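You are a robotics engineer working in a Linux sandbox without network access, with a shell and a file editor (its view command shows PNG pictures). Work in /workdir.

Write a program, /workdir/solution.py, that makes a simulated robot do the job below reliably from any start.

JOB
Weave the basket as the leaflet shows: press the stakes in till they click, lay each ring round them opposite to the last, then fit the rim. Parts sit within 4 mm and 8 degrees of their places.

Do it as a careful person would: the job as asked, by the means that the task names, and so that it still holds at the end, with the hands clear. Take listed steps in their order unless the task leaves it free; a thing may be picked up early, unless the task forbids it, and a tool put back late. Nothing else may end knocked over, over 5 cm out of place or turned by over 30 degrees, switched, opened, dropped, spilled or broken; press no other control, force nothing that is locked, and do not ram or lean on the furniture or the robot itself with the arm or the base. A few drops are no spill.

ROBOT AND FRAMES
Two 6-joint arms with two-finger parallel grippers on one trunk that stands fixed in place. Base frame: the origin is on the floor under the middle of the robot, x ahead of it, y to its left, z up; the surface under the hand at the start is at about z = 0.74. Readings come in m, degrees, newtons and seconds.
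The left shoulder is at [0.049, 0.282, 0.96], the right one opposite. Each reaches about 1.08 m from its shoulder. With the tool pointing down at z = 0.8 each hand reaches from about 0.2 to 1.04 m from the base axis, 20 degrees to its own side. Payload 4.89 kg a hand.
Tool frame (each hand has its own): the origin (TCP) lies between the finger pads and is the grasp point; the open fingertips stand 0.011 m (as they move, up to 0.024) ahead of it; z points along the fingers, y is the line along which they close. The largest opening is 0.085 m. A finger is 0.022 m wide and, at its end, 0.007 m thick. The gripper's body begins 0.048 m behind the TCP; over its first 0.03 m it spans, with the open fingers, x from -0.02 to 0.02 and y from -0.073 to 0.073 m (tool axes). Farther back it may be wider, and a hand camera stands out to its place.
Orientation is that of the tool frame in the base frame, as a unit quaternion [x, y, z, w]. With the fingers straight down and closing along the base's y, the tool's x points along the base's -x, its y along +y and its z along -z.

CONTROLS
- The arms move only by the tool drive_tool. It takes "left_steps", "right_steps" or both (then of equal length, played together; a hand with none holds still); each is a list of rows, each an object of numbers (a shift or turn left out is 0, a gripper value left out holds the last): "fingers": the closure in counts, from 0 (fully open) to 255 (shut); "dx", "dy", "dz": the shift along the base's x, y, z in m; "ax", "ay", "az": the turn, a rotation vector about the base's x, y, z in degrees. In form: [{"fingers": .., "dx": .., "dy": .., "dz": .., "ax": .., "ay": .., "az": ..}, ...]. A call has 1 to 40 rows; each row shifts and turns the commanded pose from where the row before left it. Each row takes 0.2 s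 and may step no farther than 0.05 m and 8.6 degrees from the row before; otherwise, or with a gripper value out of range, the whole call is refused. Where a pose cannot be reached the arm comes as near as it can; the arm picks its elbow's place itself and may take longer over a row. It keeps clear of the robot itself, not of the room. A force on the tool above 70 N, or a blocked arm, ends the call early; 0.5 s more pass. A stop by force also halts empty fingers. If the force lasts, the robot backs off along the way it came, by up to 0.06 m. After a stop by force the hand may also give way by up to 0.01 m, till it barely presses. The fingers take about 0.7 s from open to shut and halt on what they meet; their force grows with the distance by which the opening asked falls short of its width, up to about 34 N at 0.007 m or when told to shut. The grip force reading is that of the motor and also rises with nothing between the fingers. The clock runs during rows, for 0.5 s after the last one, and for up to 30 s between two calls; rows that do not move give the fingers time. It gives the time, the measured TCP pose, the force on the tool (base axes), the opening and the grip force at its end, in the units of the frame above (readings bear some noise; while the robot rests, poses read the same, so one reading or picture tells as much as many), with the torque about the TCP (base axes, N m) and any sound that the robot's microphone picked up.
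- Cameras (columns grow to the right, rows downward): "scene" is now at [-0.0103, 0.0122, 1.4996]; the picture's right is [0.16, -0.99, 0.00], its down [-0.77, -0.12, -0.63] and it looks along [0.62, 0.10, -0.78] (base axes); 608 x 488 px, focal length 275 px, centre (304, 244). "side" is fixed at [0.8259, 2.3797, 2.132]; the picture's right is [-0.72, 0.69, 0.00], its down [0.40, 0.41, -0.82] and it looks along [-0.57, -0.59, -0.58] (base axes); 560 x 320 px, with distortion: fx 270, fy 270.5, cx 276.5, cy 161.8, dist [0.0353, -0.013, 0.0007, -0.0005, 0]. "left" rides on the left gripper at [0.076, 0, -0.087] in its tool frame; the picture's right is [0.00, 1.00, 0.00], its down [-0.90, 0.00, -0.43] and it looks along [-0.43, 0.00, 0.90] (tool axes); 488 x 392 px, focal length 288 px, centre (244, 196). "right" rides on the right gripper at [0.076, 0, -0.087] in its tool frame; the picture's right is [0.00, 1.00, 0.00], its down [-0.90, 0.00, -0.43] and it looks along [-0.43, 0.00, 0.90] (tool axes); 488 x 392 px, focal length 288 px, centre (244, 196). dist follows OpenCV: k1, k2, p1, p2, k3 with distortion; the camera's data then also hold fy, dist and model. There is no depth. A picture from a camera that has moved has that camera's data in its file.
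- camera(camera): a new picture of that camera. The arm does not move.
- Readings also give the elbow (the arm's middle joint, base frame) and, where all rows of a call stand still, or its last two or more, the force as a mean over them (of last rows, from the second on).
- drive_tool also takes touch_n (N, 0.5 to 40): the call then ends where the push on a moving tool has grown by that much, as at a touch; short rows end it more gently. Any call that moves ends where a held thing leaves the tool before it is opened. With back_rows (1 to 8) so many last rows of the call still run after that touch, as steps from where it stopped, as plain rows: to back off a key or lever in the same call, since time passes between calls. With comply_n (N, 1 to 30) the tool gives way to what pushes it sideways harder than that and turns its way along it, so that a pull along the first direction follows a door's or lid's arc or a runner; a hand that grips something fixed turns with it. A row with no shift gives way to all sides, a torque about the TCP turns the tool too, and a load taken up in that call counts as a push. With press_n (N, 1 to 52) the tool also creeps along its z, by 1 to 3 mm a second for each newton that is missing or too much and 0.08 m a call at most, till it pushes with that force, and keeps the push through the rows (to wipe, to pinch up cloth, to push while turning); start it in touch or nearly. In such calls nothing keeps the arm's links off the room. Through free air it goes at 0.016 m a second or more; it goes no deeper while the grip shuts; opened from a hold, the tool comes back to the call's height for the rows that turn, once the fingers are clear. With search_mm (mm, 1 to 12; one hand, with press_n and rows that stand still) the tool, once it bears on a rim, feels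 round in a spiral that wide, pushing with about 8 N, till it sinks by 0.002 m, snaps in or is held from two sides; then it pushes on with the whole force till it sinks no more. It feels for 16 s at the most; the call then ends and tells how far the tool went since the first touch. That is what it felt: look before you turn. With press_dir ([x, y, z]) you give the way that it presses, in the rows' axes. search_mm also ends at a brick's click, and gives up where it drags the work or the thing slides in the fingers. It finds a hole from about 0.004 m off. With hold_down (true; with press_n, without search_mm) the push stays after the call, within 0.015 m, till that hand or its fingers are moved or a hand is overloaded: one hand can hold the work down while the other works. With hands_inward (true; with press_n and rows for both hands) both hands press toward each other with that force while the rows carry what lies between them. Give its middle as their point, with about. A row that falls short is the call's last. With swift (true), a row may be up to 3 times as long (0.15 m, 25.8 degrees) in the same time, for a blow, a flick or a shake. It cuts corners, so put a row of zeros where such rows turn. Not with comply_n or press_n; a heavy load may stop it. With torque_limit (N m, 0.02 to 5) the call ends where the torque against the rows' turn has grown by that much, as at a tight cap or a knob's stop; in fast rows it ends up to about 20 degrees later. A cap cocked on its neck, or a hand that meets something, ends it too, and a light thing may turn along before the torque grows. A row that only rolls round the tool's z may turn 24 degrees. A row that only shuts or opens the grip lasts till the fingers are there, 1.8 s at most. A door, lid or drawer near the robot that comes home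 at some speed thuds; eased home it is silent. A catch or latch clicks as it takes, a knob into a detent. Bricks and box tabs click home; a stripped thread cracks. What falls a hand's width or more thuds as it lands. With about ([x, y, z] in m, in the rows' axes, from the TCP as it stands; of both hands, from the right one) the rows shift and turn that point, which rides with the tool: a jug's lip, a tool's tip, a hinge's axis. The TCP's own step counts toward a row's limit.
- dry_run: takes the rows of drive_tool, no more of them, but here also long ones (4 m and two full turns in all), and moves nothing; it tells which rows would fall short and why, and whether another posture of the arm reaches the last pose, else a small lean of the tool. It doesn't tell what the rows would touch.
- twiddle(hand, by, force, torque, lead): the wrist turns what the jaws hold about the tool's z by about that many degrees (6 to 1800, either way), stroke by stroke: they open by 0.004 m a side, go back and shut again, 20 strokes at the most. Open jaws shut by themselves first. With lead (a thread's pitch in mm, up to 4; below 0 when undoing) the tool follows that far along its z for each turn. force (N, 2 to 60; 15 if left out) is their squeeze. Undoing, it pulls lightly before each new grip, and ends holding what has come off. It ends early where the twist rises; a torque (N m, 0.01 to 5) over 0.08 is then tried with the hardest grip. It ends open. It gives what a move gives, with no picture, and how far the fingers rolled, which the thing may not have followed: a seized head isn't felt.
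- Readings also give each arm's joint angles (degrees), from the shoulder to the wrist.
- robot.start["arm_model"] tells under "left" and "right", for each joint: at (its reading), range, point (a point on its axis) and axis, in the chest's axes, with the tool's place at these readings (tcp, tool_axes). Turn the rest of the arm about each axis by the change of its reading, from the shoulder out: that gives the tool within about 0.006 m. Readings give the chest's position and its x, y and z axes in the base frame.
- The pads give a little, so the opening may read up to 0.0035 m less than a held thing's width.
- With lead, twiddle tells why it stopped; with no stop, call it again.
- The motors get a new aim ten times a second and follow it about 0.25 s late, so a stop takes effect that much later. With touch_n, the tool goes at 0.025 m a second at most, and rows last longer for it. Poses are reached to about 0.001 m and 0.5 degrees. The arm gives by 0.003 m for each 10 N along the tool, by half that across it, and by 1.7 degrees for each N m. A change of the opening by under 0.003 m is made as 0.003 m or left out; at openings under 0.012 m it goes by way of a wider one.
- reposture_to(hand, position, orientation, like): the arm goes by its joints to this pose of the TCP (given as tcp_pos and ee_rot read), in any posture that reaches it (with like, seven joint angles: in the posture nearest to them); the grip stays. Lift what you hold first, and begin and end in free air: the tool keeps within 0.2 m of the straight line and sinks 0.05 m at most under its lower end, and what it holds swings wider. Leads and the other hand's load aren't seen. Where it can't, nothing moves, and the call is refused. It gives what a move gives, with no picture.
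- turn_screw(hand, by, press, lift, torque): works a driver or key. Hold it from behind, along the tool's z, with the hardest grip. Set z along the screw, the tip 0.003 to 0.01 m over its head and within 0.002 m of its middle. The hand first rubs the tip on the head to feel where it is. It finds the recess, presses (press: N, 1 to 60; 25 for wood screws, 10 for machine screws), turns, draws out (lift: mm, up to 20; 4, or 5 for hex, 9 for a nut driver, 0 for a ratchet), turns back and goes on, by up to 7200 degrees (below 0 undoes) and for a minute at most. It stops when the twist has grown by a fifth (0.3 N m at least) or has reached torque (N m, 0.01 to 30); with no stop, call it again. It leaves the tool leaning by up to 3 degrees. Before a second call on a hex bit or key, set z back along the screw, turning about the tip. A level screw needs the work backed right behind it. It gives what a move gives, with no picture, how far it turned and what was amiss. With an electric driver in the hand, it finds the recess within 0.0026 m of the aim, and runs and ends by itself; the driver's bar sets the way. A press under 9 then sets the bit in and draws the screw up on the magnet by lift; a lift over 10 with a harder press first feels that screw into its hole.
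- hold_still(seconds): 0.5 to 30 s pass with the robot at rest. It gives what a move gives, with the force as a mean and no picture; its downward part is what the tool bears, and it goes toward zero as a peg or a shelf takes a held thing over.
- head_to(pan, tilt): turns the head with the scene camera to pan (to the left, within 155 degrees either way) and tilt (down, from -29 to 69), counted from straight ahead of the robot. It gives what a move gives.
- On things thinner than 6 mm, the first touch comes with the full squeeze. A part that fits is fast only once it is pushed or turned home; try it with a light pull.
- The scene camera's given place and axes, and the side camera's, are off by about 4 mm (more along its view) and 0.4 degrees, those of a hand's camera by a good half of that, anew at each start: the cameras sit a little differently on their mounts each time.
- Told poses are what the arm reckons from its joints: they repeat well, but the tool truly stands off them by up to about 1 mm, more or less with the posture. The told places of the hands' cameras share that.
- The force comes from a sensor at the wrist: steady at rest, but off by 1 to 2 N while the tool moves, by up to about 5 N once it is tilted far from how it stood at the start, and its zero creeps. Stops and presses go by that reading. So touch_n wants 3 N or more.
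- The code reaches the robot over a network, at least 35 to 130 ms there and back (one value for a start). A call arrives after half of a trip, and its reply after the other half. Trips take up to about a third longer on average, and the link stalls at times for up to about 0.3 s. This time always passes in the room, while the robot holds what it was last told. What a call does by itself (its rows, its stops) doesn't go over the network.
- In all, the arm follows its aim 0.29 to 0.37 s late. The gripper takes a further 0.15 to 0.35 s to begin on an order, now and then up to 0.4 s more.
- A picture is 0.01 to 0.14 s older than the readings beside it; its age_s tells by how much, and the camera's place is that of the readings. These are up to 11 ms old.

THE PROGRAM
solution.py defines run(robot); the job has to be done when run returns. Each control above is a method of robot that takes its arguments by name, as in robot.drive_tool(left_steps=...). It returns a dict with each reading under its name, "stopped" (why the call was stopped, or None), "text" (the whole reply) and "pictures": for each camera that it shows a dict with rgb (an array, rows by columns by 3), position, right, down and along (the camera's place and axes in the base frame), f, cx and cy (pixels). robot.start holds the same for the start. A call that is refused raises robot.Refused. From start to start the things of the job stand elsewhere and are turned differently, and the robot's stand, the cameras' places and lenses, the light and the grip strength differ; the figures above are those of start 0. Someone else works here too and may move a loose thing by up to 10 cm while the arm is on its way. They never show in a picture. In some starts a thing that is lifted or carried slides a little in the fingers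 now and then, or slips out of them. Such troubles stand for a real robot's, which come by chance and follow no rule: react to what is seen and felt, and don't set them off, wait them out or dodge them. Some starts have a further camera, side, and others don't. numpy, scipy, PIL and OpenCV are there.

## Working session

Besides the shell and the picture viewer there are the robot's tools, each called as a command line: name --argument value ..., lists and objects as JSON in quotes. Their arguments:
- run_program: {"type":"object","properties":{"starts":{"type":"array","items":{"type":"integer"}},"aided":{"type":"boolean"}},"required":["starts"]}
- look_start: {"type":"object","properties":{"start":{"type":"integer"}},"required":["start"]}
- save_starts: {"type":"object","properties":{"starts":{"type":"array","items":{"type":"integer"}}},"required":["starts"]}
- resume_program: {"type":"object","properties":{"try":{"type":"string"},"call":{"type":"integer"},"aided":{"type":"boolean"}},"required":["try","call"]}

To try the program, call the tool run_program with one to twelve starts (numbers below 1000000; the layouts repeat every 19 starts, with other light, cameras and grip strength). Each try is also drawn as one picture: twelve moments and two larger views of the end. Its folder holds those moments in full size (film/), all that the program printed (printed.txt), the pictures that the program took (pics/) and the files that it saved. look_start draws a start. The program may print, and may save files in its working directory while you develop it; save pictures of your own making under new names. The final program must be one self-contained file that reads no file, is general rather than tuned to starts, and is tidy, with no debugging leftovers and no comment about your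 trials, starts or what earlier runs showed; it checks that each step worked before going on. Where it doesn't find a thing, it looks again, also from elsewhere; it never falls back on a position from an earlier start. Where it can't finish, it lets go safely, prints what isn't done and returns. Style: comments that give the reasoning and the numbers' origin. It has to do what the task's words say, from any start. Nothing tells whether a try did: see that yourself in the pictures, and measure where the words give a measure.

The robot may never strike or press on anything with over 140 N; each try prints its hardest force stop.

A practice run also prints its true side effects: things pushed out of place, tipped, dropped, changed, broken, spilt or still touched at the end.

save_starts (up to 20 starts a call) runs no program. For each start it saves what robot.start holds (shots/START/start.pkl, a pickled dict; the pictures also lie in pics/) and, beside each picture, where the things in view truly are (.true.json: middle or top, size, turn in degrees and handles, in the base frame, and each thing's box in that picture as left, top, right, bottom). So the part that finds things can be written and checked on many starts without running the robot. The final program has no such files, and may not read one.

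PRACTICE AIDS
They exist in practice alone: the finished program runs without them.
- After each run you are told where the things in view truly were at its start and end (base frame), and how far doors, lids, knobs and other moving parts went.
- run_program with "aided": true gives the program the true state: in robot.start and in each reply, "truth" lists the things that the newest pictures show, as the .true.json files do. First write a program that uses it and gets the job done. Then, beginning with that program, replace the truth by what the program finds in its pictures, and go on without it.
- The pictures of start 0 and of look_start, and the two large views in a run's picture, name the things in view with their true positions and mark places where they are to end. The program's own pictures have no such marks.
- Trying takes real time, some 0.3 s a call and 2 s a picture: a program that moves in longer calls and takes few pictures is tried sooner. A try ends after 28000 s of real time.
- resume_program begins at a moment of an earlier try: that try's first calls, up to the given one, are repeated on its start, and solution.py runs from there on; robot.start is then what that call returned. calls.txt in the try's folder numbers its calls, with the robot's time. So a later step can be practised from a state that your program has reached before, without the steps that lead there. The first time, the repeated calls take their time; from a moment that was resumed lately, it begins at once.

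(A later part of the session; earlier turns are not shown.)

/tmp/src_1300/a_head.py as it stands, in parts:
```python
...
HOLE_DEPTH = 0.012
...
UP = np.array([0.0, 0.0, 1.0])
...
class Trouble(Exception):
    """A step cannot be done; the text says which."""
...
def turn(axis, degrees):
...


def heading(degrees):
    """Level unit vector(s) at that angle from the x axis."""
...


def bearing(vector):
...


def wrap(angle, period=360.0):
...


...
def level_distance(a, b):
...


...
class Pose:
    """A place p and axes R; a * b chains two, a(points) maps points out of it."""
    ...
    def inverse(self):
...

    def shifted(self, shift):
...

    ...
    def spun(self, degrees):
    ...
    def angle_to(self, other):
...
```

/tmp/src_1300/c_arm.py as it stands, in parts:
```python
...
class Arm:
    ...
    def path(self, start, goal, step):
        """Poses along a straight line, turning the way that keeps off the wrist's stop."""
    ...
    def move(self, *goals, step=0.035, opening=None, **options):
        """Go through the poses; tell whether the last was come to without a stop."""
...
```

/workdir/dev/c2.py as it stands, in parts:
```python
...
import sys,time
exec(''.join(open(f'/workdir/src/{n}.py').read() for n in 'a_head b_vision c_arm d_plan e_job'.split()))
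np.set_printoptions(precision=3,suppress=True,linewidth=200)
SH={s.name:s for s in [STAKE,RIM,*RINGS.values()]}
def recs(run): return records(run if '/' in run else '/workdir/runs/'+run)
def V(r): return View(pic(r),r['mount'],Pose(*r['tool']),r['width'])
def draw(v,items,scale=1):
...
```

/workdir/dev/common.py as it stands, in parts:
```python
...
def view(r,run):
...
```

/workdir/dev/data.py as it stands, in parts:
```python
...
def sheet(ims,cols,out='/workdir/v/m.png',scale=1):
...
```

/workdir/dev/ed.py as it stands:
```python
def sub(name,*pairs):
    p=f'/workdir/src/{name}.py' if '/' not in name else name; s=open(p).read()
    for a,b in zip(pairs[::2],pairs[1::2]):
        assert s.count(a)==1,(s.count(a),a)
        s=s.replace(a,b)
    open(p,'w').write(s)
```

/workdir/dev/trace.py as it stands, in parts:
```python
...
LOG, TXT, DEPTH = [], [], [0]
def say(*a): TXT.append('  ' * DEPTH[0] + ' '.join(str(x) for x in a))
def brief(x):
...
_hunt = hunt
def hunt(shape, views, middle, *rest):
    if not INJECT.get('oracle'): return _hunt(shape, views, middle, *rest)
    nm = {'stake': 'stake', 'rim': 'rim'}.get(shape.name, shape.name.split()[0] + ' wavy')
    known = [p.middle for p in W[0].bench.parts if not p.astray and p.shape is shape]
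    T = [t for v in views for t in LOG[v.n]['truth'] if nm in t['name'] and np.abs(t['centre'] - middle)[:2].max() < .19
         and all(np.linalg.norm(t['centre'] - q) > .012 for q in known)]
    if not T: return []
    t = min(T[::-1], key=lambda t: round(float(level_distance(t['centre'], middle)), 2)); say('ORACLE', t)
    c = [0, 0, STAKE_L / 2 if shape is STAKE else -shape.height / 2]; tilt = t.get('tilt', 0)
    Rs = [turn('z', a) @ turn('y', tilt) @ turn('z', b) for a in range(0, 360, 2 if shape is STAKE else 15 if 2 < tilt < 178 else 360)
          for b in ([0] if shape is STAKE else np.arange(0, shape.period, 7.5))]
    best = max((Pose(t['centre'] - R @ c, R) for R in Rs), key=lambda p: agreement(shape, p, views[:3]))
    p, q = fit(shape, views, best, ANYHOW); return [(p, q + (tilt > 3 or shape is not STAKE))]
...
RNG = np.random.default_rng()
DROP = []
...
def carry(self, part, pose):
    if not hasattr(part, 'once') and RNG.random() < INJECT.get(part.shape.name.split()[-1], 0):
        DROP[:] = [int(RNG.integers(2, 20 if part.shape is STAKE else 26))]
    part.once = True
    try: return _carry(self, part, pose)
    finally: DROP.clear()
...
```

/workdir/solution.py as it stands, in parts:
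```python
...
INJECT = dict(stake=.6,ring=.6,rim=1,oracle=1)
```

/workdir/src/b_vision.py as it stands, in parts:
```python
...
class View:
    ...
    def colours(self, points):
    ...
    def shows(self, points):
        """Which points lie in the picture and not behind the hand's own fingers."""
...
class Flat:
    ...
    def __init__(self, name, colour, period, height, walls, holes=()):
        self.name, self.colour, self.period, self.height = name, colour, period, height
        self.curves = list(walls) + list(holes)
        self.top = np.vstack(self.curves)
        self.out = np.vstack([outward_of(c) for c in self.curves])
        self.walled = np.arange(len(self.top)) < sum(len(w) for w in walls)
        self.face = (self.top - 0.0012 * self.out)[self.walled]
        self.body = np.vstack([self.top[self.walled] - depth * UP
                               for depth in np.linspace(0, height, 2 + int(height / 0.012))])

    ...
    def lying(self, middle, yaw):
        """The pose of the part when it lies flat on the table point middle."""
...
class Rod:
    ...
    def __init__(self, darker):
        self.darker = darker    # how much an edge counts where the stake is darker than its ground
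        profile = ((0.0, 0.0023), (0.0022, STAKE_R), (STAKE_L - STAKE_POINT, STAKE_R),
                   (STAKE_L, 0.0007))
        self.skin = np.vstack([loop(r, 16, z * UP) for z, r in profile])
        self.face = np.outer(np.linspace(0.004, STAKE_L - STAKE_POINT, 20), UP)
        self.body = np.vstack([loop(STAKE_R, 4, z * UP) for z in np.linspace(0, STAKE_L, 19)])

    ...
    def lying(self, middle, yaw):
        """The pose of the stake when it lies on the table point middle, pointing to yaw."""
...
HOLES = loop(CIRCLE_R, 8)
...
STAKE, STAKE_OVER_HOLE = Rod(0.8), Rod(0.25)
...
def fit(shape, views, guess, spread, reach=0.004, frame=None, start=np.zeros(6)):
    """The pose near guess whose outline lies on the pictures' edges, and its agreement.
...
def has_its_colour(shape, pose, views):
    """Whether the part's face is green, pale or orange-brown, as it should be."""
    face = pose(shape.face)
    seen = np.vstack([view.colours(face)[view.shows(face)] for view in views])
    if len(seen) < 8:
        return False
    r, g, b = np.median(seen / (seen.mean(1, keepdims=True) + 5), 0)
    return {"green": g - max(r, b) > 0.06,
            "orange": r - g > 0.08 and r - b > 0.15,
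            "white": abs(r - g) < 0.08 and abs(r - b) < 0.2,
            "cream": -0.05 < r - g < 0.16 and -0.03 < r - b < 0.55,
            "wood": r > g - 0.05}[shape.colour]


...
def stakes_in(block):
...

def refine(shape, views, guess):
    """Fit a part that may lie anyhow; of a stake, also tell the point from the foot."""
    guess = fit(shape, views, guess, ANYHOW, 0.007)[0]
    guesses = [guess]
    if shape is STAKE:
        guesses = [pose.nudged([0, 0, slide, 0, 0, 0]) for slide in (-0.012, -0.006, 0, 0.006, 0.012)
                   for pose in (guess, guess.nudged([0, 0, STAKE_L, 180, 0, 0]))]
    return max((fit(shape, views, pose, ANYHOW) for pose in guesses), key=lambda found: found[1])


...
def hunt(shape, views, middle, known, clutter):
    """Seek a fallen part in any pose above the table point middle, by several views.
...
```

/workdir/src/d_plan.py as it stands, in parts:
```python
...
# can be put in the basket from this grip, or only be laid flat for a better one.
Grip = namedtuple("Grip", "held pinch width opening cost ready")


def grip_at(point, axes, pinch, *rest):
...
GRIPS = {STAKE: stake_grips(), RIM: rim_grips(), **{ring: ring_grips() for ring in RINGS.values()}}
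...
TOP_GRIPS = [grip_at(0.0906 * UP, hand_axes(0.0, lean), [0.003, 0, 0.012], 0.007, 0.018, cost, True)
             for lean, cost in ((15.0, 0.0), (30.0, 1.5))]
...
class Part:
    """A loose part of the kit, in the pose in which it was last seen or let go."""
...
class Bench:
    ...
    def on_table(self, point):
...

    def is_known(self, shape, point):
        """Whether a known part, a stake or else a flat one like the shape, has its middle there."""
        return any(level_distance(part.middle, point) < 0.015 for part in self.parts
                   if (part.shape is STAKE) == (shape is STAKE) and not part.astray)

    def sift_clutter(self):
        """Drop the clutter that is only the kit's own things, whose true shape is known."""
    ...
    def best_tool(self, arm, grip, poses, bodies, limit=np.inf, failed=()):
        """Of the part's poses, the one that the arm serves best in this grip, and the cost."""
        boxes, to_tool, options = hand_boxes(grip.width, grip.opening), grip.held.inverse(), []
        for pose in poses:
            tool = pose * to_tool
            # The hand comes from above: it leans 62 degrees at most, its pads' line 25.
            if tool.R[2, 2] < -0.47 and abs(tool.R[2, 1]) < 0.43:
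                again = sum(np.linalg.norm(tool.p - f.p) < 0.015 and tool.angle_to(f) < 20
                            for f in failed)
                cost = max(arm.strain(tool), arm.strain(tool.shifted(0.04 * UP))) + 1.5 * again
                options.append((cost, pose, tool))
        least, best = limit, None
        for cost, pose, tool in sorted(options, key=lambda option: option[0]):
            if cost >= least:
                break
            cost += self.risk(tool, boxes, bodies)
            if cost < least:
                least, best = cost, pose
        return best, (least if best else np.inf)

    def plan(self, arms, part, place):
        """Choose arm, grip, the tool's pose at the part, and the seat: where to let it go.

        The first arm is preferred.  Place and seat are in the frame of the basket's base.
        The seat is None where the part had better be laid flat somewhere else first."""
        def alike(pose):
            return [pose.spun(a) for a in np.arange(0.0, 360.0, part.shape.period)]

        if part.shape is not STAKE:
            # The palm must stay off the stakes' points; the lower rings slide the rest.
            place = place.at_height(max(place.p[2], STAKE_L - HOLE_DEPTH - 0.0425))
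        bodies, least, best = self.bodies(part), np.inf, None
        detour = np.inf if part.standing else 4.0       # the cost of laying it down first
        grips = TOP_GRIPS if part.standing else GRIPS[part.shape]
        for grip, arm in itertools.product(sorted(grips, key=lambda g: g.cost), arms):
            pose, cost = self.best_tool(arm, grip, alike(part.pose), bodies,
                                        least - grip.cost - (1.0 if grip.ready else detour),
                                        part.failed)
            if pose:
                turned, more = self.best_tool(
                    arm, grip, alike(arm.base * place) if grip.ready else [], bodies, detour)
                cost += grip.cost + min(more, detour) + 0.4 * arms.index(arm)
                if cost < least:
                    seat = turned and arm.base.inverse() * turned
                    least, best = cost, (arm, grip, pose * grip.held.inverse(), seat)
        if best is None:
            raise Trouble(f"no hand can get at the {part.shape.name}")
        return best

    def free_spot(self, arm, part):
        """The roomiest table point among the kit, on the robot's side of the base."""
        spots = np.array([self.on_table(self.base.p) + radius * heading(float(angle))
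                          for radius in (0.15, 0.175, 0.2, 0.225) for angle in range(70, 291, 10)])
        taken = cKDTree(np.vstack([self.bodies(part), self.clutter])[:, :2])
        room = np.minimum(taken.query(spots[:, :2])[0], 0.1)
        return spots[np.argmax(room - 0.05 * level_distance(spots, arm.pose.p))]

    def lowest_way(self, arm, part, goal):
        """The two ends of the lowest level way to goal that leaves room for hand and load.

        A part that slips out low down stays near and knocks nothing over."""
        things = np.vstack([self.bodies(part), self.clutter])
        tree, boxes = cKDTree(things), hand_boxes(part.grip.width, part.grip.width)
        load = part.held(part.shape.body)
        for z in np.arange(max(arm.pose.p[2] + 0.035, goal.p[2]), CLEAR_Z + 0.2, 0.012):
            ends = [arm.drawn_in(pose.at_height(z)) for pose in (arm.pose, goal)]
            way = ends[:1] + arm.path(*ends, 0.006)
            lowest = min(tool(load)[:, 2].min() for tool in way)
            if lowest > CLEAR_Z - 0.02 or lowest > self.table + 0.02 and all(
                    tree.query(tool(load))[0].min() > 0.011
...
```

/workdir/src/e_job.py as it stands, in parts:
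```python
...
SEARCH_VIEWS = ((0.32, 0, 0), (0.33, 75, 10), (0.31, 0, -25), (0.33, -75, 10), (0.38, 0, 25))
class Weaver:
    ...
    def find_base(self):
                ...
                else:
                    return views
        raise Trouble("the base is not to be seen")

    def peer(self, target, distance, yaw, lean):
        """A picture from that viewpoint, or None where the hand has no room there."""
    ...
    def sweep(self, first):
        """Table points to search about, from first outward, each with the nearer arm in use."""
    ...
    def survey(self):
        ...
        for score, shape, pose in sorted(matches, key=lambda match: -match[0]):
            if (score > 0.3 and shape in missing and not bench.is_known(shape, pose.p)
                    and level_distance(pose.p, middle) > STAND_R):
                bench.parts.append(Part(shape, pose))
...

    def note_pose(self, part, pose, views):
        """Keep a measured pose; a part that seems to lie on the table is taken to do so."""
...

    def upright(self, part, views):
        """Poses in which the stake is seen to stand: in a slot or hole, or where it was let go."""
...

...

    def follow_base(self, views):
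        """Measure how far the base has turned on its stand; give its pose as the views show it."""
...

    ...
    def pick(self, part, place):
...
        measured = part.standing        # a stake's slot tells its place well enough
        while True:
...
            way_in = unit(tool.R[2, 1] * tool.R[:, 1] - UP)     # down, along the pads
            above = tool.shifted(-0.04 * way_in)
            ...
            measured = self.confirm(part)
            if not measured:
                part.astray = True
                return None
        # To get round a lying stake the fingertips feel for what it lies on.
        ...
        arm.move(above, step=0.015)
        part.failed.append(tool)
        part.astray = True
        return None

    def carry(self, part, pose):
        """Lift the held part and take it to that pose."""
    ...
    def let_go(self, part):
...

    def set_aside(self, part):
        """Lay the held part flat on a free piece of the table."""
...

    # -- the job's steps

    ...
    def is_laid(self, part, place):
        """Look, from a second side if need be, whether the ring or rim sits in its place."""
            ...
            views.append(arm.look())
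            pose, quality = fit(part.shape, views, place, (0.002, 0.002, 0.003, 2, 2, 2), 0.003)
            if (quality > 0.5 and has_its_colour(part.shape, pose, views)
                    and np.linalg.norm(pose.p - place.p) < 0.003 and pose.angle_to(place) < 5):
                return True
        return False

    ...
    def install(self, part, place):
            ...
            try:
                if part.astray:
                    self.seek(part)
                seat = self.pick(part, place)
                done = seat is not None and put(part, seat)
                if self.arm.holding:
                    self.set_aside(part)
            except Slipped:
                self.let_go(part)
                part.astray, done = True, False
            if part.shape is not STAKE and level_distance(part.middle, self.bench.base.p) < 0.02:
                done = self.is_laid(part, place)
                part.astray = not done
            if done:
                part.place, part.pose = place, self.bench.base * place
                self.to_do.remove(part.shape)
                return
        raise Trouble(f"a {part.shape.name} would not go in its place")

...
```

```bash
cd /workdir; for r in runs/011*; do echo $r; dev/brief.sh $(basename $r); done
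```

```text
runs/011_start1
stake: r(c.0 a15 h.091 T) DROP b0 H1.78t65 U0 @[.701 -.031 .765] t65 y137 r(c.2 a45 h.096 T) p-1 GT p12 presT
stake: r(c.0 a15 h.091 T) p12 presT
stake: r(c1.5 a30 h.091 T) DROP H.53t0 U2 @[.851 -.137 .799] t0 y137 r(c1.5 a30 h.091 T) p2 p-1 GT b-1 p12 presT
stake: r(c.0 a15 h.091 T) DROP H1.95t90 U0 @[.770 -.020 .743] t90 y120 r(c1.2 a60 h.096 T) nopick H1.96t90 U0 @[.771 -.020 .743] t90 y120 r(c1.2 a60 h.096 T) nopick H1.96t90 U0 @[.770 -.020 .743] t90 y120 r(c1.2 a120 h.096 F) r(c.7 a90 h.096 F) nopick H1.97t90 U0 @[.771 -.020 .743] t90 y120 r(c1.2 a120 h.096 F) nopick H1.96t90 U0 @[.770 -.020 .743] t90 y120 r(c1.2 a120 h.096 F) r(c.7 a90 h.096 F) nopick H1.96t90 U0 @[.770 -.020 .743] t90 y120 r(c1.2 a120 h.096 F) nopick H1.96t90 U0 @[.771 -.020 .743] t90 y120 r(c1.7 a90 h.008 F) nopick aside H1.95t90 U0 @[.581 -.112 .743] t90 y-180 r(c.5 a90 h.074 F) nopick aside H1.95t90 U0 @[.582 -.112 .743] t90 y-150 l(c1.0 a60 h.074 T) b0 p0 GT p11 presT
stake: r(c.0 a15 h.091 T) p11 presT
stake: r(c.0 a15 h.091 T) p11 presT
stake: r(c.0 a15 h.091 T) DROP H1.94t99 U0 @[.762 -.200 .761] t99 y129 r(c1.0 a60 h.074 T) p-1 GT p11 presT
stake: r(c.0 a15 h.091 T) b1 p11 presT
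orange ring: r(c.0 a0 h-.003 T) b2 threT is_lT
orange ring: r(c.0 a0 h-.003 T) r(c.0 a0 h-.003 F) nopick aside @[.524 .130 .749] t0 y-32 l(c.0 a0 h-.003 T) threT is_lT
white ring: l(c.0 a0 h-.003 T) gone nopick @[.710 .282 .749] t0 y7 l(c.0 a0 h-.003 T) threT is_lT
green ring: l(c.0 a0 h-.003 T) DROP @[.493 -.026 .749] t0 y23 l(c.0 a0 h-.003 T) threT is_lT
green ring: l(c.0 a0 h-.003 T) threT is_lT
white ring: l(c.0 a0 h-.003 T) l(c.0 a0 h-.003 F) nopick l(c.0 a0 h-.003 T) DROP @[.592 .278 .749] t0 y-38 l(c.0 a0 h-.003 T) threT is_lT
orange ring: l(c.0 a0 h-.003 T) threT is_lT
orange ring: r(c.0 a0 h-.003 T) gone nopick @[.651 -.230 .749] t0 y-5 r(c.0 a0 h-.003 T) r(c.0 a0 h-.003 F) nopick aside @[.655 -.206 .749] t0 y31 r(c.0 a0 h-.003 T) gone nopick @[.655 -.206 .749] t0 y31 r(c.0 a0 h-.003 T) gone nopick @[.655 -.206 .749] t0 y31 r(c.0 a0 h-.003 T) threT is_lT
rim: r(c.0 a0 h-.003 T) gone nopick @[.811 .017 .747] t0 y10 r(c.0 a0 h-.003 T) DROP @[.810 .014 .747] t0 y9 r(c.0 a0 h-.003 T) threT is_lT
runs/011_start5
stake: r(c.0 a15 h.091 T) b0 p11 presT
stake: r(c.0 a15 h.091 T) p11 presT
stake: r(c.0 a15 h.091 T) p12 presT
stake: r(c.0 a15 h.091 T) DROP H1.91t89 U0 @[.857 -.022 .743] t90 y-61 r(c.7 a90 h.096 F) gone nopick H1.93t90 U0 @[.859 -.025 .743] t90 y119 r(c1.2 a90 h.008 F) nopick aside b-1 H1.96t90 U2 @[.547 .094 .743] t90 y-150 l(c.5 a90 h.074 F) nopick aside H1.95t90 U3 @[.545 .093 .743] t90 y150 r(c1.0 a60 h.074 T) gone nopick b0 H1.96t90 U1 @[.544 .093 .743] t90 y150 r(c1.0 a60 h.074 T) gone nopick b-1 H1.95t90 U3 @[.545 .093 .743] t90 y150 r(c1.0 a60 h.074 T) p0 GT p12 presT
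stake: r(c.0 a15 h.091 T) p12 presT
stake: r(c.0 a15 h.091 T) DROP b0 H.64t0 U2 @[.952 -.215 .800] t0 y51 r(c.0 a15 h.091 T) p11 presT
stake: r(c.0 a15 h.091 T) DROP b-1 H1.86t90 U0 @[.840 -.216 .743] t90 y-51 r(c1.2 a90 h.008 F) r(c1.2 a105 h.096 F) nopick aside H1.96t90 U1 @[.547 .096 .743] t90 y-150 l(c.5 a90 h.074 F) nopick aside H1.94t90 U1 @[.545 .094 .743] t90 y150 r(c1.0 a60 h.074 T) b0 p0 GT b-1 p12 presT
stake: r(c.0 a15 h.091 T) b0 p11 presT
orange ring: l(c.0 a0 h-.003 T) DROP @[.704 .121 .750] t0 y-30 l(c.0 a0 h-.003 T) threT is_lT
orange ring: r(c.0 a0 h-.003 T) threT is_lF H- H- H- H- H- H- H- H- H- H- H- Trouble('a orange ring is not to be found')
```

```bash
cd /workdir/dev && cat > t_conf.py <<'E'
from c2 import *
import re
ims=[]
for run in sys.argv[1:]:
    L=recs(run); T=open(f'../runs/{run}/log.txt').read().split('\n'); ok=[]
    for i,l in enumerate(T):
        if '>confirm' in l:
            n=int(T[i+1].split()[-1]); res='True' in T[i+2]; name=l.split('<')[1].split(' [')[0]; mid=np.array(l.split('[')[1].split(']')[0].split(),float)
            sh=SH[name]; r=L[n]; v=V(r); P=min([Pose(p,R) for s,p,R,a in r['parts'] if s==name],key=lambda p:np.linalg.norm(p(sh.face.mean(0))-mid))
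            p,q=refine(sh,[v],P); p2,q2=fit(sh,[v],P,(.003,.003,.002,2,2,3),.003)
            if not res:
                print(run,n,name,r['cam'],f'refine {q:.2f} d{1000*(p.p-P.p)} narrow {q2:.2f} d{1000*(p2.p-P.p)} col',has_its_colour(sh,p2,[v]),np.median(v.colours(p2(sh.face)),0)); ims.append(draw(v,[(sh,p2)]))
            else: ok.append(round(q,2))
    print(sorted(map(float,ok)))
if ims: sheet(ims,4,scale=.8)
E
python t_conf.py 011_start1 011_start5; grep -n -B1 -A4 "is_laid" ../runs/011_start5/log.txt | tail -12 | cut -c1-150;  awk '/>install/{n++} n==4' ../runs/011_start1/log.txt | grep -A3 "<confirm" | grep "plan\|drive" | cut -c1-150 | head -16
```

```text
011_start1 129 white ring left refine 0.50 d[-9.686  7.874  1.841] narrow 0.19 d[-2.164  1.967  0.715] col True [73.497 72.657 70.431]
011_start1 152 orange ring right refine 0.07 d[-0.982  2.781 -0.072] narrow 0.04 d[-1.871 -0.195 -0.755] col False [117.829 117.531 118.297]
011_start1 157 orange ring right refine 0.97 d[-0.335 -0.293 -0.007] narrow 0.97 d[-0.334 -0.291 -0.007] col False [240.602 222.644 194.548]
011_start1 159 orange ring right refine 0.78 d[ 0.343 -1.509 -3.093] narrow 0.96 d[ 0.12  -0.024  0.233] col False [240.598 229.174 201.012]
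011_start1 164 rim right refine 0.19 d[-0.628  1.947  0.898] narrow 0.18 d[-0.475  1.788  0.282] col True [139.732 145.537 144.245]
[0.56, 0.62, 0.65, 0.81, 0.86, 0.86, 0.87, 0.87, 0.9, 0.92, 0.93, 0.93, 0.93, 0.93, 0.94, 0.94, 0.95, 0.95, 0.96, 0.96, 0.96, 0.97, 0.97, 0.98, 0.98, 0.98]
011_start5 25 stake right refine 0.95 d[ 52.54  -96.41    2.214] narrow 0.85 d[ 0.456 -1.032 -0.311] col False [228.505 237.112 239.015]
011_start5 46 stake right refine 0.85 d[ 1.887 -0.918  3.487] narrow 0.96 d[-0.904  0.606  0.744] col False [216.457 221.69  231.34 ]
011_start5 53 stake right refine 0.93 d[-1.784  1.645  4.76 ] narrow 0.95 d[-0.856  0.861  0.817] col False [216.967 222.51  231.541]
[0.79, 0.86, 0.87, 0.93, 0.95, 0.96, 0.97, 0.97, 0.98]
480-  >pick <orange ring [ 0.6899 -0.2468  0.7502] t0 y-45> P[0.   0.   0.02] y45 t0
481-    >plan = (right, G(pinch[0.   0.   0.01] w0.076 c0.0 a0 h-0.003 True), P[ 0.7114 -0.2467  0.7567] y0 t180, P[0.     0.     0.0565] y45 t0)
--
496-  <thread_on = True
497:  >is_laid <orange ring [0.7552 0.0188 0.8228] t0 y45> P[0.   0.   0.02] y45 t0
498-    look 106
499-    look 107
500:  <is_laid = False
501-  >seek <orange ring [0.7552 0.0188 0.8228] t0 y45 astray>
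502-    look 108
503-    look 109
504-    look 110
    >plan = (right, G(pinch[-0.0088  0.      0.0223] w0.007 c1.2 a60 h0.096 True), P[0.748  0.0189 0.7669] y120 t150, P[ 0.0283  0.0283 -0.012 ] y105 
    drive t321 right {'touch_n': 4} [0.748  0.018  0.7741] w 0.0182 [0.6, -0.6, 2.3] stopped in row 14 (right hand): the forc 
    >plan = (right, G(pinch[-0.0088  0.      0.0223] w0.007 c1.2 a60 h0.096 True), P[0.7482 0.0188 0.7669] y120 t150, P[ 0.0283  0.0283 -0.012 ] y105 
    drive t359 right {'touch_n': 4} [0.7481 0.0189 0.774 ] w 0.0182 [-0.1, -0.3, 2.3] stopped in row 13 (right hand): the forc 
    >plan = (right, G(pinch[0.     0.     0.0215] w0.007 c0.7 a90 h0.096 False), P[0.7493 0.0157 0.7647] y-60 t180, None)
    drive t400 right {'touch_n': 4} [0.749  0.0162 0.7717] w 0.0185 [0.2, -0.3, 0.4] stopped in row 14 (right hand): the forc 
    >plan = (right, G(pinch[-0.0088  0.      0.0223] w0.007 c1.2 a120 h0.096 False), P[0.7513 0.013  0.7669] y-60 t150, None)
    drive t437 right {'touch_n': 4} [0.7522 0.0123 0.7742] w 0.0175 [-0.1, -1.0, 0.0] stopped in row 13 (right hand): the forc 
    >plan = (right, G(pinch[0.     0.     0.0215] w0.007 c0.7 a90 h0.096 False), P[0.7493 0.016  0.7647] y120 t180, None)
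    drive t477 right {'touch_n': 4} [0.7496 0.0162 0.7715] w 0.0185 [0.1, -0.4, 1.2] stopped in row 13 (right hand): the forc 
    >plan = (right, G(pinch[0.0088 0.     0.0223] w0.007 c1.2 a120 h0.096 False), P[0.751  0.013  0.7669] y120 t150, None)
    drive t513 right {'touch_n': 4} [0.7513 0.0133 0.774 ] w 0.0182 [-0.9, -1.2, 1.0] stopped in row 14 (right hand): the forc 
    >plan = (right, G(pinch[0.0088 0.     0.0223] w0.007 c1.7 a90 h0.008 False), P[ 0.7981 -0.0686  0.7655] y-60 t180, None)
    drive t551 right {'touch_n': 4} [ 0.7981 -0.0686  0.7638] w 0.0175 [0.4, -0.4, 2.8]  
    drive t555 right {} [ 0.7978 -0.0685  0.7638] w 0.0069 [-0.7, -0.7, 4.2]  
    >plan = (right, G(pinch[0.     0.     0.0215] w0.007 c0.5 a90 h0.074 False), P[ 0.5614 -0.1132  0.7647] y0 t180, None)
```

View /workdir/v/m.png

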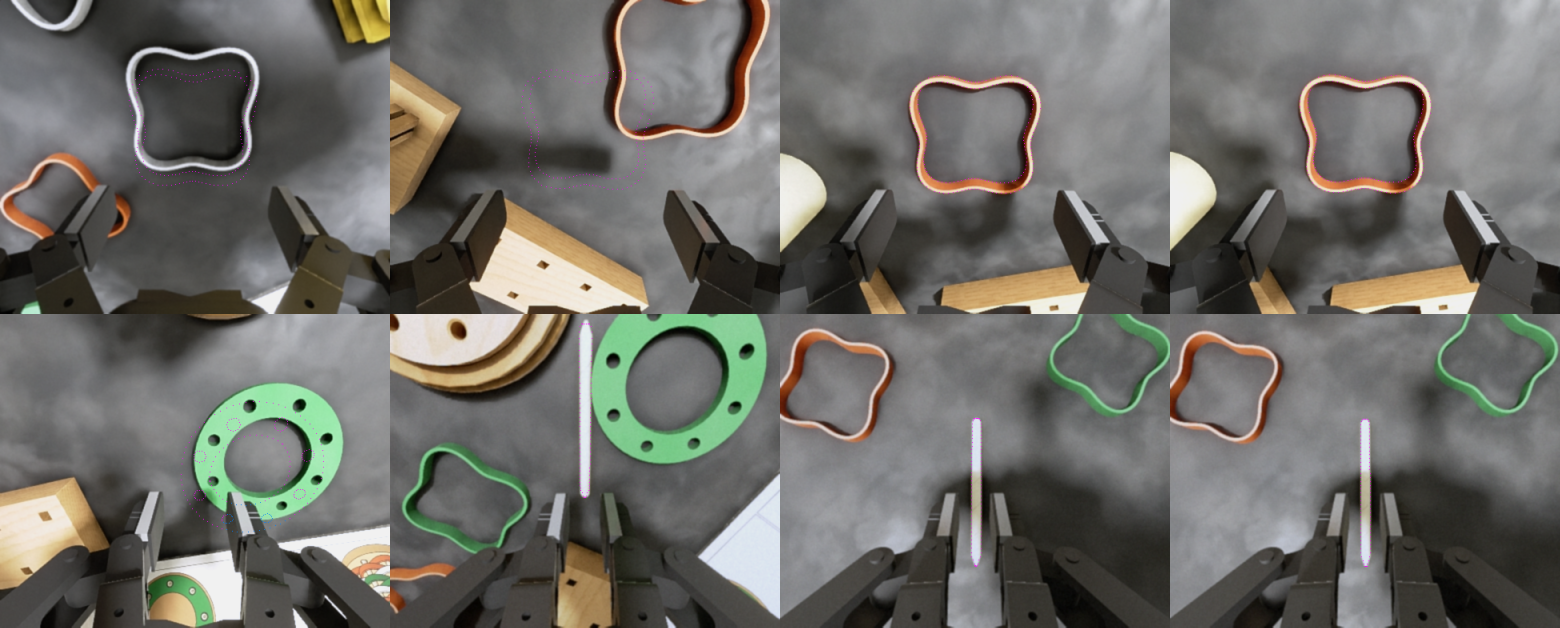

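```bash
cd /workdir && PYTHONPATH=dev python - <<'E'
from ed import sub
sub('b_vision','''    """Whether the part's face is green, pale or orange-brown, as it should be."""
    face = pose(shape.face)
    seen = np.vstack([view.colours(face)[view.shows(face)] for view in views])
    if len(seen) < 8:
        return False
''','''    """Whether the part is green, pale or orange-brown, as it should be."""
    inside = pose(shape.inside)
    seen = np.vstack([view.colours(inside)[view.shows(inside)] for view in views])
    if len(seen) < 8:
        return False
    # Top faces are often overexposed: what is near that is left out, up to two thirds of it.
    seen = seen[seen.max(1) <= max(210, np.percentile(seen.max(1), 33))]
''',
'"cream": -0.05 < r - g < 0.16 and -0.03 < r - b < 0.55','"cream": -0.08 < r - g < 0.16 and -0.12 < r - b < 0.55',
'''        self.body = np.vstack([self.top[self.walled]''','''        self.inside = self.face - 0.004 * UP
        self.body = np.vstack([self.top[self.walled]''',
'''        self.face = np.outer(''','''        self.face = self.inside = np.outer(''')
sub('e_job','''                else:
                    return views''','''                else:
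                    scene.camera = scene.camera.shifted(self.arm.base.p - guess.p)
                    return views''')
E
cd dev; cat > t_laid.py <<'E'
from c2 import *
ims=[]
for run in sys.argv[1:]:
    L=recs(run); T=open(f'../runs/{run}/log.txt').read().split('\n'); B=Pose(*[x for x in L if x['tag']=='bench'][0]['base']); out=[]
    for i,l in enumerate(T):
        if '>is_laid' in l:
            ns=[int(x.split()[-1]) for x in T[i+1:i+3] if 'look' in x]; name=l.split('<')[1].split(' [')[0]; sh=SH[name]
            z=float(l.split('P[')[1].split(']')[0].split()[2]); y=float(l.split('] y')[-1].split()[0]); W=[V(L[n]) for n in ns]
            st=[p for s,p,R,a in L[ns[0]]['parts'] if s=='stake'][0]; yb=wrap(bearing(st-B.p),45)
            P=Pose(B.p+z*UP).spun(y+yb); S=(0.002, 0.002, 0.003, 2, 2, 2)
            p,q=fit(sh,W,P,S,.003); col=has_its_colour(sh,p,W)
            # the same test for a next ring of this colour that is not there
            N=P.shifted(.01*UP).spun(45); p2,q2=fit(sh,W,N,S,.003)
            out.append(f'{name[0]}{len(W)} {q:.2f}{"" if col else " COL"} d{1000*np.linalg.norm(p.p-P.p):.1f} a{p.angle_to(P):.0f} (no:{q2:.2f} d{1000*np.linalg.norm(p2.p-N.p):.0f})')
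            if len(ns)>1: ims+=[draw(v,[(sh,p)],2)[150:600,250:750] for v in W]
    print(run,'; '.join(out))
if ims: sheet(ims,4,scale=1)
E
python t_laid.py 009_start0 011_start1 011_start5; python t_conf.py 011_start1 011_start5 | grep -o "^.\{32\}\|col .*" | paste - - | head; python t_laid.py 011_start5 >/dev/null
```

```text
009_start0 o1 0.72 d2.7 a1 (no:0.32 d2); o1 0.74 d2.4 a2 (no:0.49 d2); w1 0.80 d1.5 a1 (no:0.37 d0); g1 0.70 d1.4 a2 (no:0.42 d2); g1 0.74 d1.7 a1 (no:0.33 d2); w1 0.83 d0.8 a1 (no:0.35 d0); o1 0.85 d1.2 a0 (no:0.34 d1); o1 0.86 d1.1 a0 (no:0.35 d1); r1 0.77 d1.1 a1 (no:0.55 d6)
011_start1 o1 0.60 d3.1 a3 (no:0.25 d1); o1 0.64 d1.6 a1 (no:0.35 d3); w1 0.78 d1.8 a1 (no:0.30 d1); g1 0.61 d0.9 a1 (no:0.25 d1); g1 0.70 d1.4 a0 (no:0.23 d3); w1 0.80 d1.3 a0 (no:0.29 d0); o1 0.78 d0.5 a1 (no:0.31 d1); o1 0.81 d0.7 a0 (no:0.32 d0); r1 0.78 d0.9 a1 (no:0.58 d6)
011_start5 o1 0.72 d1.8 a1 (no:0.29 d3); o2 0.54 d5.0 a1 (no:0.30 d1)
011_start1 129 white ring left r	col True [73.497 72.657 70.431]
011_start1 152 orange ring right	col False [117.829 117.531 118.297]
011_start1 157 orange ring right	col True [240.602 222.644 194.548]
011_start1 159 orange ring right	col True [240.598 229.174 201.012]
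011_start1 164 rim right refine 	col False [139.732 145.537 144.245]
[0.56, 0.62, 0.65, 0.81, 0.86, 0	011_start5 25 stake right refine
col True [228.505 237.112 239.015]	011_start5 46 stake right refine
col True [216.457 221.69  231.34 ]	011_start5 53 stake right refine
col True [216.967 222.51  231.541]	[0.79, 0.86, 0.87, 0.93, 0.95, 0
```

View /workdir/v/m.png

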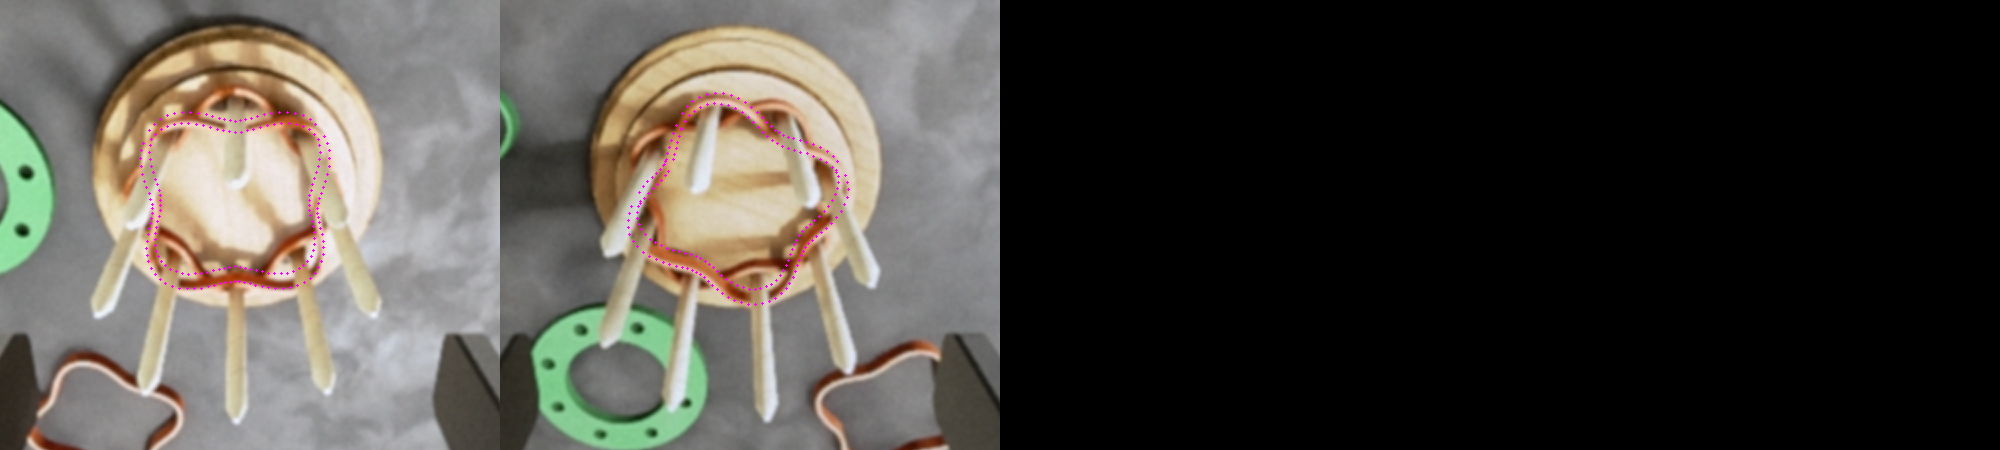

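```bash
cd /workdir/dev; python - <<'E'
from c2 import *
L=recs('011_start5'); B=Pose(*[x for x in L if x['tag']=='bench'][0]['base']); sh=SH['orange ring']; S=(0.002, 0.002, 0.003, 2, 2, 2)
for r in [x for x in L if x['tag']=='hunt' and x['shape']=='orange ring'][:11]:
    W=[V(L[k]) for k in r['views']]; P=Pose(B.p+.02*UP).spun(45); N=P.shifted(.01*UP).spun(45); t=time.time()
    p,q=fit(sh,W,P,S,.002); p2,q2=fit(sh,W,N,S,.002); F=hunt(sh,W,r['middle'],*r['rest'])
    print(r['middle'][:2],len(W),f'{q:.2f}',(1000*(p.p-P.p)).round(1),f'no {q2:.2f}',[((1000*(f.p-P.p)).round(),round(f.tilt),round(float(k),2)) for f,k in F[:2]],round(time.time()-t))
for n in (106,107):
  for reach in (.003,.001):
    for dz in (0,-.002):
        p,q=fit(sh,[V(L[n])],P.shifted(dz*UP),S,reach); print(n,reach,dz,round(q,2),(1000*(p.p-P.p)).round(1))
E
grep ">upright" ../runs/011_start5/log.txt | cut -d= -f2 | cut -c1-150
```

```text
[0.755 0.019] 5 0.53 [ 0.5  0.8 -2.3] no 0.30 [(array([ 79., 153., -39.]), 1, 0.79), (array([ 79., 153., -39.]), 1, 0.79)] 4
[0.835 0.018] 5 0.56 [-0.4  1.4 -1.1] no 0.33 [(array([ 78., 153., -38.]), 0, 0.84), (array([ 78., 153., -38.]), 0, 0.84)] 2
[0.585 0.018] 5 0.57 [ 0.   0.6 -2.2] no 0.27 [(array([-8., -2.,  3.]), 1, 0.5), (array([ 27., 106., -12.]), 39, 0.44)] 2
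[0.835 0.218] 5 0.60 [ 1.   0.3 -1.2] no 0.28 [(array([ 79., 151., -38.]), 0, 0.92), (array([ 79., 151., -38.]), 0, 0.92)] 2
[ 0.835 -0.182] 4 0.56 [-0.8  0.7 -0.4] no 0.34 [(array([  55., -265.,  -38.]), 0, 0.92), (array([  55., -265.,  -38.]), 0, 0.92)] 2
[0.585 0.218] 5 0.59 [-1.2  1.3 -0.3] no 0.36 [(array([ 2., 12., -2.]), 5, 0.47), (array([ -1.,  20., -16.]), 25, 0.42)] 2
[ 0.585 -0.182] 5 0.66 [-0.9  2.3 -1.4] no 0.43 [(array([  55., -264.,  -39.]), 0, 0.88), (array([-29., -50.,   2.]), 34, 0.44)] 2
[0.835 0.418] 4 0.73 [-0.9  1.3 -1.7] no 0.36 [(array([ 44., 166., -34.]), 50, 0.42)] 2
[ 0.835 -0.382] 3 0.00 [0. 0. 0.] no 0.00 [(array([  54., -264.,  -38.]), 0, 0.91), (array([  54., -264.,  -38.]), 0, 0.91)] 2
[0.585 0.418] 4 0.77 [ 0.   0.9 -0.7] no 0.16 [] 2
[ 0.585 -0.382] 5 0.74 [-0.7  0.2 -0.8] no 0.47 [(array([  53., -265.,  -38.]), 1, 0.82), (array([  53., -265.,  -38.]), 2, 0.82)] 3
106 0.003 0 0.55 [ 0.3  1.6 -6.5]
106 0.003 -0.002 0.55 [ 0.3  1.7 -6.8]
106 0.001 0 0.55 [ 0.3  1.5 -6.4]
106 0.001 -0.002 0.56 [ 0.3  1.6 -6.7]
107 0.003 0 0.59 [ 0.5  1.5 -4. ]
107 0.003 -0.002 0.59 [ 0.5  1.5 -4.8]
107 0.001 0 0.6 [ 0.5  1.3 -3.7]
107 0.001 -0.002 0.58 [ 0.4  1.2 -4.2]
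 ()
 ()
 (P[0.7945 0.0164 0.7572] y-1 t1, P[ 0.7277 -0.0103  0.7557] y-1 t1)
 (P[0.7944 0.0165 0.7573] y-1 t1, P[0.7837 0.0469 0.7564] y-1 t1, P[ 0.7278 -0.0101  0.7563] y-1 t1)
 (P[ 0.7277 -0.0107  0.7558] y-0 t1)
 (P[0.7946 0.0164 0.7576] y-1 t1, P[ 0.728  -0.01    0.7561] y-1 t1, P[0.7847 0.0475 0.7577] y-1 t1)
 (P[ 0.9524 -0.216   0.7467] y0 t0, P[ 0.9525 -0.2161  0.7424] y-0 t0)
 ()
 (P[ 0.7556 -0.0251  0.755 ] y-1 t2)
 (P[ 0.7564 -0.025   0.7548] y-1 t3)
```

```bash
cd /workdir && PYTHONPATH=dev python - <<'E'
from ed import sub
sub('d_plan','''    def is_known(self, shape, point):
        """Whether a known part, a stake or else a flat one like the shape, has its middle there."""
        return any(level_distance(part.middle, point) < 0.015 for part in self.parts
                   if (part.shape is STAKE) == (shape is STAKE) and not part.astray)''','''    def is_known(self, shape, pose):
        """Whether a part that is already known has its middle there."""
        middle = Part(shape, pose).middle
        return any(np.linalg.norm(part.middle - middle) < 0.015 and not part.astray
                   for part in self.parts)''',
'''    def plan(self, arms, part, place):''','''    def plan(self, arms, part, place, grips):''',
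'''        grips = TOP_GRIPS if part.standing else GRIPS[part.shape]
''','',
'''        if best is None:
            raise Trouble(f"no hand can get at the {part.shape.name}")
        return best
''','''        return best
''')
s=open('src/d_plan.py').read()
a=s.index('    def free_spot('); b=s.index('    def lowest_way(')
s=s[:a]+'''    def resting_pose(self, arms, part, place):
        """A pose 2 cm above free table where the first arm can lay down the part it holds.

        If it can be had, it is one from which the next grasp leads straight to the place."""
        shape, arm, bodies = part.shape, arms[0], self.bodies(part)
        spots = np.array([self.on_table(self.base.p) + radius * heading(float(angle))
                          for radius in (0.15, 0.18, 0.21, 0.24) for angle in range(75, 286, 15)])
        room = cKDTree(np.vstack([bodies, self.clutter])[:, :2]).query(spots[:, :2])[0]
        spots = spots[np.argsort(0.05 * level_distance(spots, arm.pose.p) - np.minimum(room, 0.1))]
        ready, poses = [grip for grip in GRIPS[shape] if grip.ready and grip.cost < 1.15], []
        for spot, yaw in itertools.product(spots[:4], np.arange(0.0, 360.0, 30.0)):
            flat = shape.lying(spot, yaw)
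            poses.append(self.best_tool(arm, part.grip, [
                flat.spun(spin).shifted(0.02 * UP) for spin in (0, 180)], bodies)[0])
            onward = poses[-1] and self.plan(arms, Part(shape, flat), place, ready)
            if onward and onward.seat:
                return poses[-1]
        # What is held too steeply to be laid flat is stood on its lower end.
        steep = arm.pose * part.held
        return next(filter(None, poses),
                    steep.shifted(spots[0] + 0.02 * UP - min(steep(shape.face), key=UP.dot)))

'''+s[b:]
open('src/d_plan.py','w').write(s)
sub('d_plan','least, best = cost, (arm, grip, pose * grip.held.inverse(), seat)','least, best = cost, Plan(arm, grip, pose * grip.held.inverse(), seat)',
'''Grip = namedtuple("Grip", "held pinch width opening cost ready")
''','''Grip = namedtuple("Grip", "held pinch width opening cost ready")
Plan = namedtuple("Plan", "arm grip tool seat")
''','for spot, yaw in itertools.product(spots[:4]','for middle, yaw in itertools.product(spots[:4]','shape.lying(spot, yaw)','shape.lying(middle, yaw)')
s=open('src/e_job.py').read()
a=s.index('    def upright('); b=s.index('    def follow_base(')
s=s[:a]+'''    def upright(self, part, views, middle):
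        """Where near middle the stake is seen to stand: in a slot, a hole, or as let go."""
        bench, fits = self.bench, []
        holes = [bench.base * Pose(hole - (HOLE_DEPTH - 0.0015) * UP) for hole in HOLES]
        free = Pose(bench.on_table(part.pose.p))
        for guess in stakes_in(self.block) + holes + [free]:
            if level_distance(guess.p, middle) < 0.13:
                pose, quality = fit(STAKE, views, guess, (0.001, 0.001, 0.0001, 1, 1, 1), 0.002)
                missed = sum(level_distance(tool.p, pose.p) < 0.012 for tool in part.failed)
                fits.append((pose, quality - 0.1 * (missed + (guess is free))))
        # The light comes from above, so half of an upright stake's edges may be too faint.
        return [pose for pose, quality in sorted(fits, key=lambda f: -f[1]) if quality > 0.42]

    def seek(self, part, place):
        """Find a part that fell or was moved: near its last place first, then all round.

        Tells whether it turns out to lie in its place on the base."""
        shape, bench = part.shape, self.bench
        for middle in self.sweep(part.middle):
            views, found = [], []
            for view in filter(None, (self.peer(middle, *view) for view in SEARCH_VIEWS)):
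                views.append(view)
                if shape is not STAKE:
                    found = [pose for pose, score in
                             spot(shape, view, middle + shape.height * UP, 0.25, 5)
                             if score > 0.55 and not bench.is_known(shape, pose)]
                if found:
                    break
            else:
                by_base = level_distance(middle, bench.base.p) < 0.13
                if by_base:
                    self.follow_base(views)
                # Chance edges make up at most 0.7 of a straight outline and 0.5 of a ring's.
                found = [pose for pose, quality in
                         hunt(shape, views, middle, bench.bodies(), bench.clutter)
                         if quality > (0.72 if shape is STAKE else 0.55)]
                found += self.upright(part, views, middle) if shape is STAKE else []
                found = [pose for pose in found if not bench.is_known(shape, pose)]
                if (not found and by_base and shape is not STAKE
                        and lies_at(shape, views, self.arm.base * place)):
                    return True
            if found:
                self.note_pose(part, found[0], views)
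                part.views = views
                bench.sift_clutter()
                return False
        raise Trouble(f"the {shape.name} is not to be found")

'''+s[b:]
a=s.index('    def set_aside('); b=s.index('    # -- the job')
s=s[:a]+'''    def set_aside(self, part, place):
        """Lay the held part down on a free piece of the table."""
        arm, part.astray, part.failed = self.arm, True, []
        self.carry(part, self.bench.resting_pose([arm, self.other], part, place))
        arm.move(arm.pose.shifted(-0.03 * UP), step=0.003, touch_n=4)
        self.let_go(part)

'''+s[b:]
open('src/e_job.py','w').write(s)
sub('e_job','not bench.is_known(shape, pose.p)\n                    and','not bench.is_known(shape, pose)\n                    and',
'''            arm, grip, tool, seat = self.bench.plan([self.arm, self.other], part, place)
''','''            plan = self.bench.plan([self.arm, self.other], part, place,
                                   TOP_GRIPS if part.standing else GRIPS[part.shape])
            if plan is None:
                raise Trouble(f"no hand can get at the {part.shape.name}")
            arm, grip, tool, seat = plan
''',
'''            pose, quality = fit(part.shape, views, place, (0.002, 0.002, 0.003, 2, 2, 2), 0.003)
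            if (quality > 0.5 and has_its_colour(part.shape, pose, views)
                    and np.linalg.norm(pose.p - place.p) < 0.003 and pose.angle_to(place) < 5):
''','''            if lies_at(part.shape, views, place):
''',
'''                if part.astray:
                    self.seek(part)
                seat = self.pick(part, place)
                done = seat is not None and put(part, seat)
                if self.arm.holding:
                    self.set_aside(part)
            except Slipped:
                self.let_go(part)
                part.astray, done = True, False
            if part.shape is not STAKE and level_distance(part.middle, self.bench.base.p) < 0.02:
                done = self.is_laid(part, place)
                part.astray = not done
            if done:
                part.place, part.pose = place, self.bench.base * place
                self.to_do.remove(part.shape)
                return
        raise Trouble(f"a {part.shape.name} would''','''                done = part.astray and self.seek(part, place)
                if not done:
                    seat = self.pick(part, place)
                    done = (seat is not None and put(part, seat)
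                            and (part.shape is STAKE or self.is_laid(part, place)))
                if self.arm.holding:
                    self.set_aside(part, place)
            except Slipped:
                self.let_go(part)
                done = False
            part.astray = not done
            if done:
                part.place, part.pose = place, self.bench.base * place
                self.to_do.remove(part.shape)
                return
        raise Trouble(f"the {part.shape.name} would''',
'''            if not measured:
                part.astray = True
                return None''','''            if not measured:
                return None''',
'''        part.failed.append(tool)
        part.astray = True
''','''        part.failed.append(tool)
''','"""Grasp the part, or mark it as astray.  Gives its seat as planned for that grip."""','"""Try to grasp the part.  Gives its seat if it is held in a grip that leads there."""')
sub('b_vision','''def refine(shape''','''def lies_at(shape, views, place):
    """Whether a ring or the rim is seen in its place, to the job's 4 mm and within 5 degrees.

    The layer below draws the fit down, so only a rise counts against it."""
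    pose, quality = fit(shape, views, place, (0.002, 0.002, 0.003, 2, 2, 2), 0.002)
    return (quality > 0.48 and has_its_colour(shape, pose, views) and pose.angle_to(place) < 5
            and np.hypot(level_distance(pose.p, place.p), max(pose.p[2] - place.p[2], 0)) < 0.004)


def refine(shape''')
sub('/workdir/dev/trace.py',"DROP[:] = [int(RNG.integers(2, 20 if part.shape is STAKE else 26))]","""goal = pose * part.held.inverse(); a, b = self.bench.lowest_way(self.arm, part, goal)
        n1, n2 = len(self.arm.path(self.arm.pose, a, .012)) + 2, len(self.arm.path(a, b, .025))
        DROP[:] = [n1 + int(RNG.integers(n2 // 3 if part.shape is STAKE else max(1, n2 - 6), n2 + 2))]""",
"if not INJECT.get('oracle'): return _hunt(shape, views, middle, *rest)","F = _hunt(shape, views, middle, *rest)\n    if not INJECT.get('oracle'): return F",
"    if not T: return []\n","    if not T: return F\n",
"    Rs = [turn('z', a)","""    G = [f for f in F if f[1] > (.72 if shape is STAKE else .55) and not W[0].bench.is_known(shape, f[0])]
    if (np.linalg.norm(G[0][0](c) - t['centre']) < .004 if G else tilt < 3 and t['centre'][2] > .765): return F
    say('HUNTMISS', brief(G)); print('HUNTMISS', len(LOG) - 1, t['centre'], tilt)
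    Rs = [turn('z', a)""")
E
dev/build.sh dev "dict(stake=.35,ring=.7,rim=1,oracle=1)"
```

```text
ok 753 1.3
```

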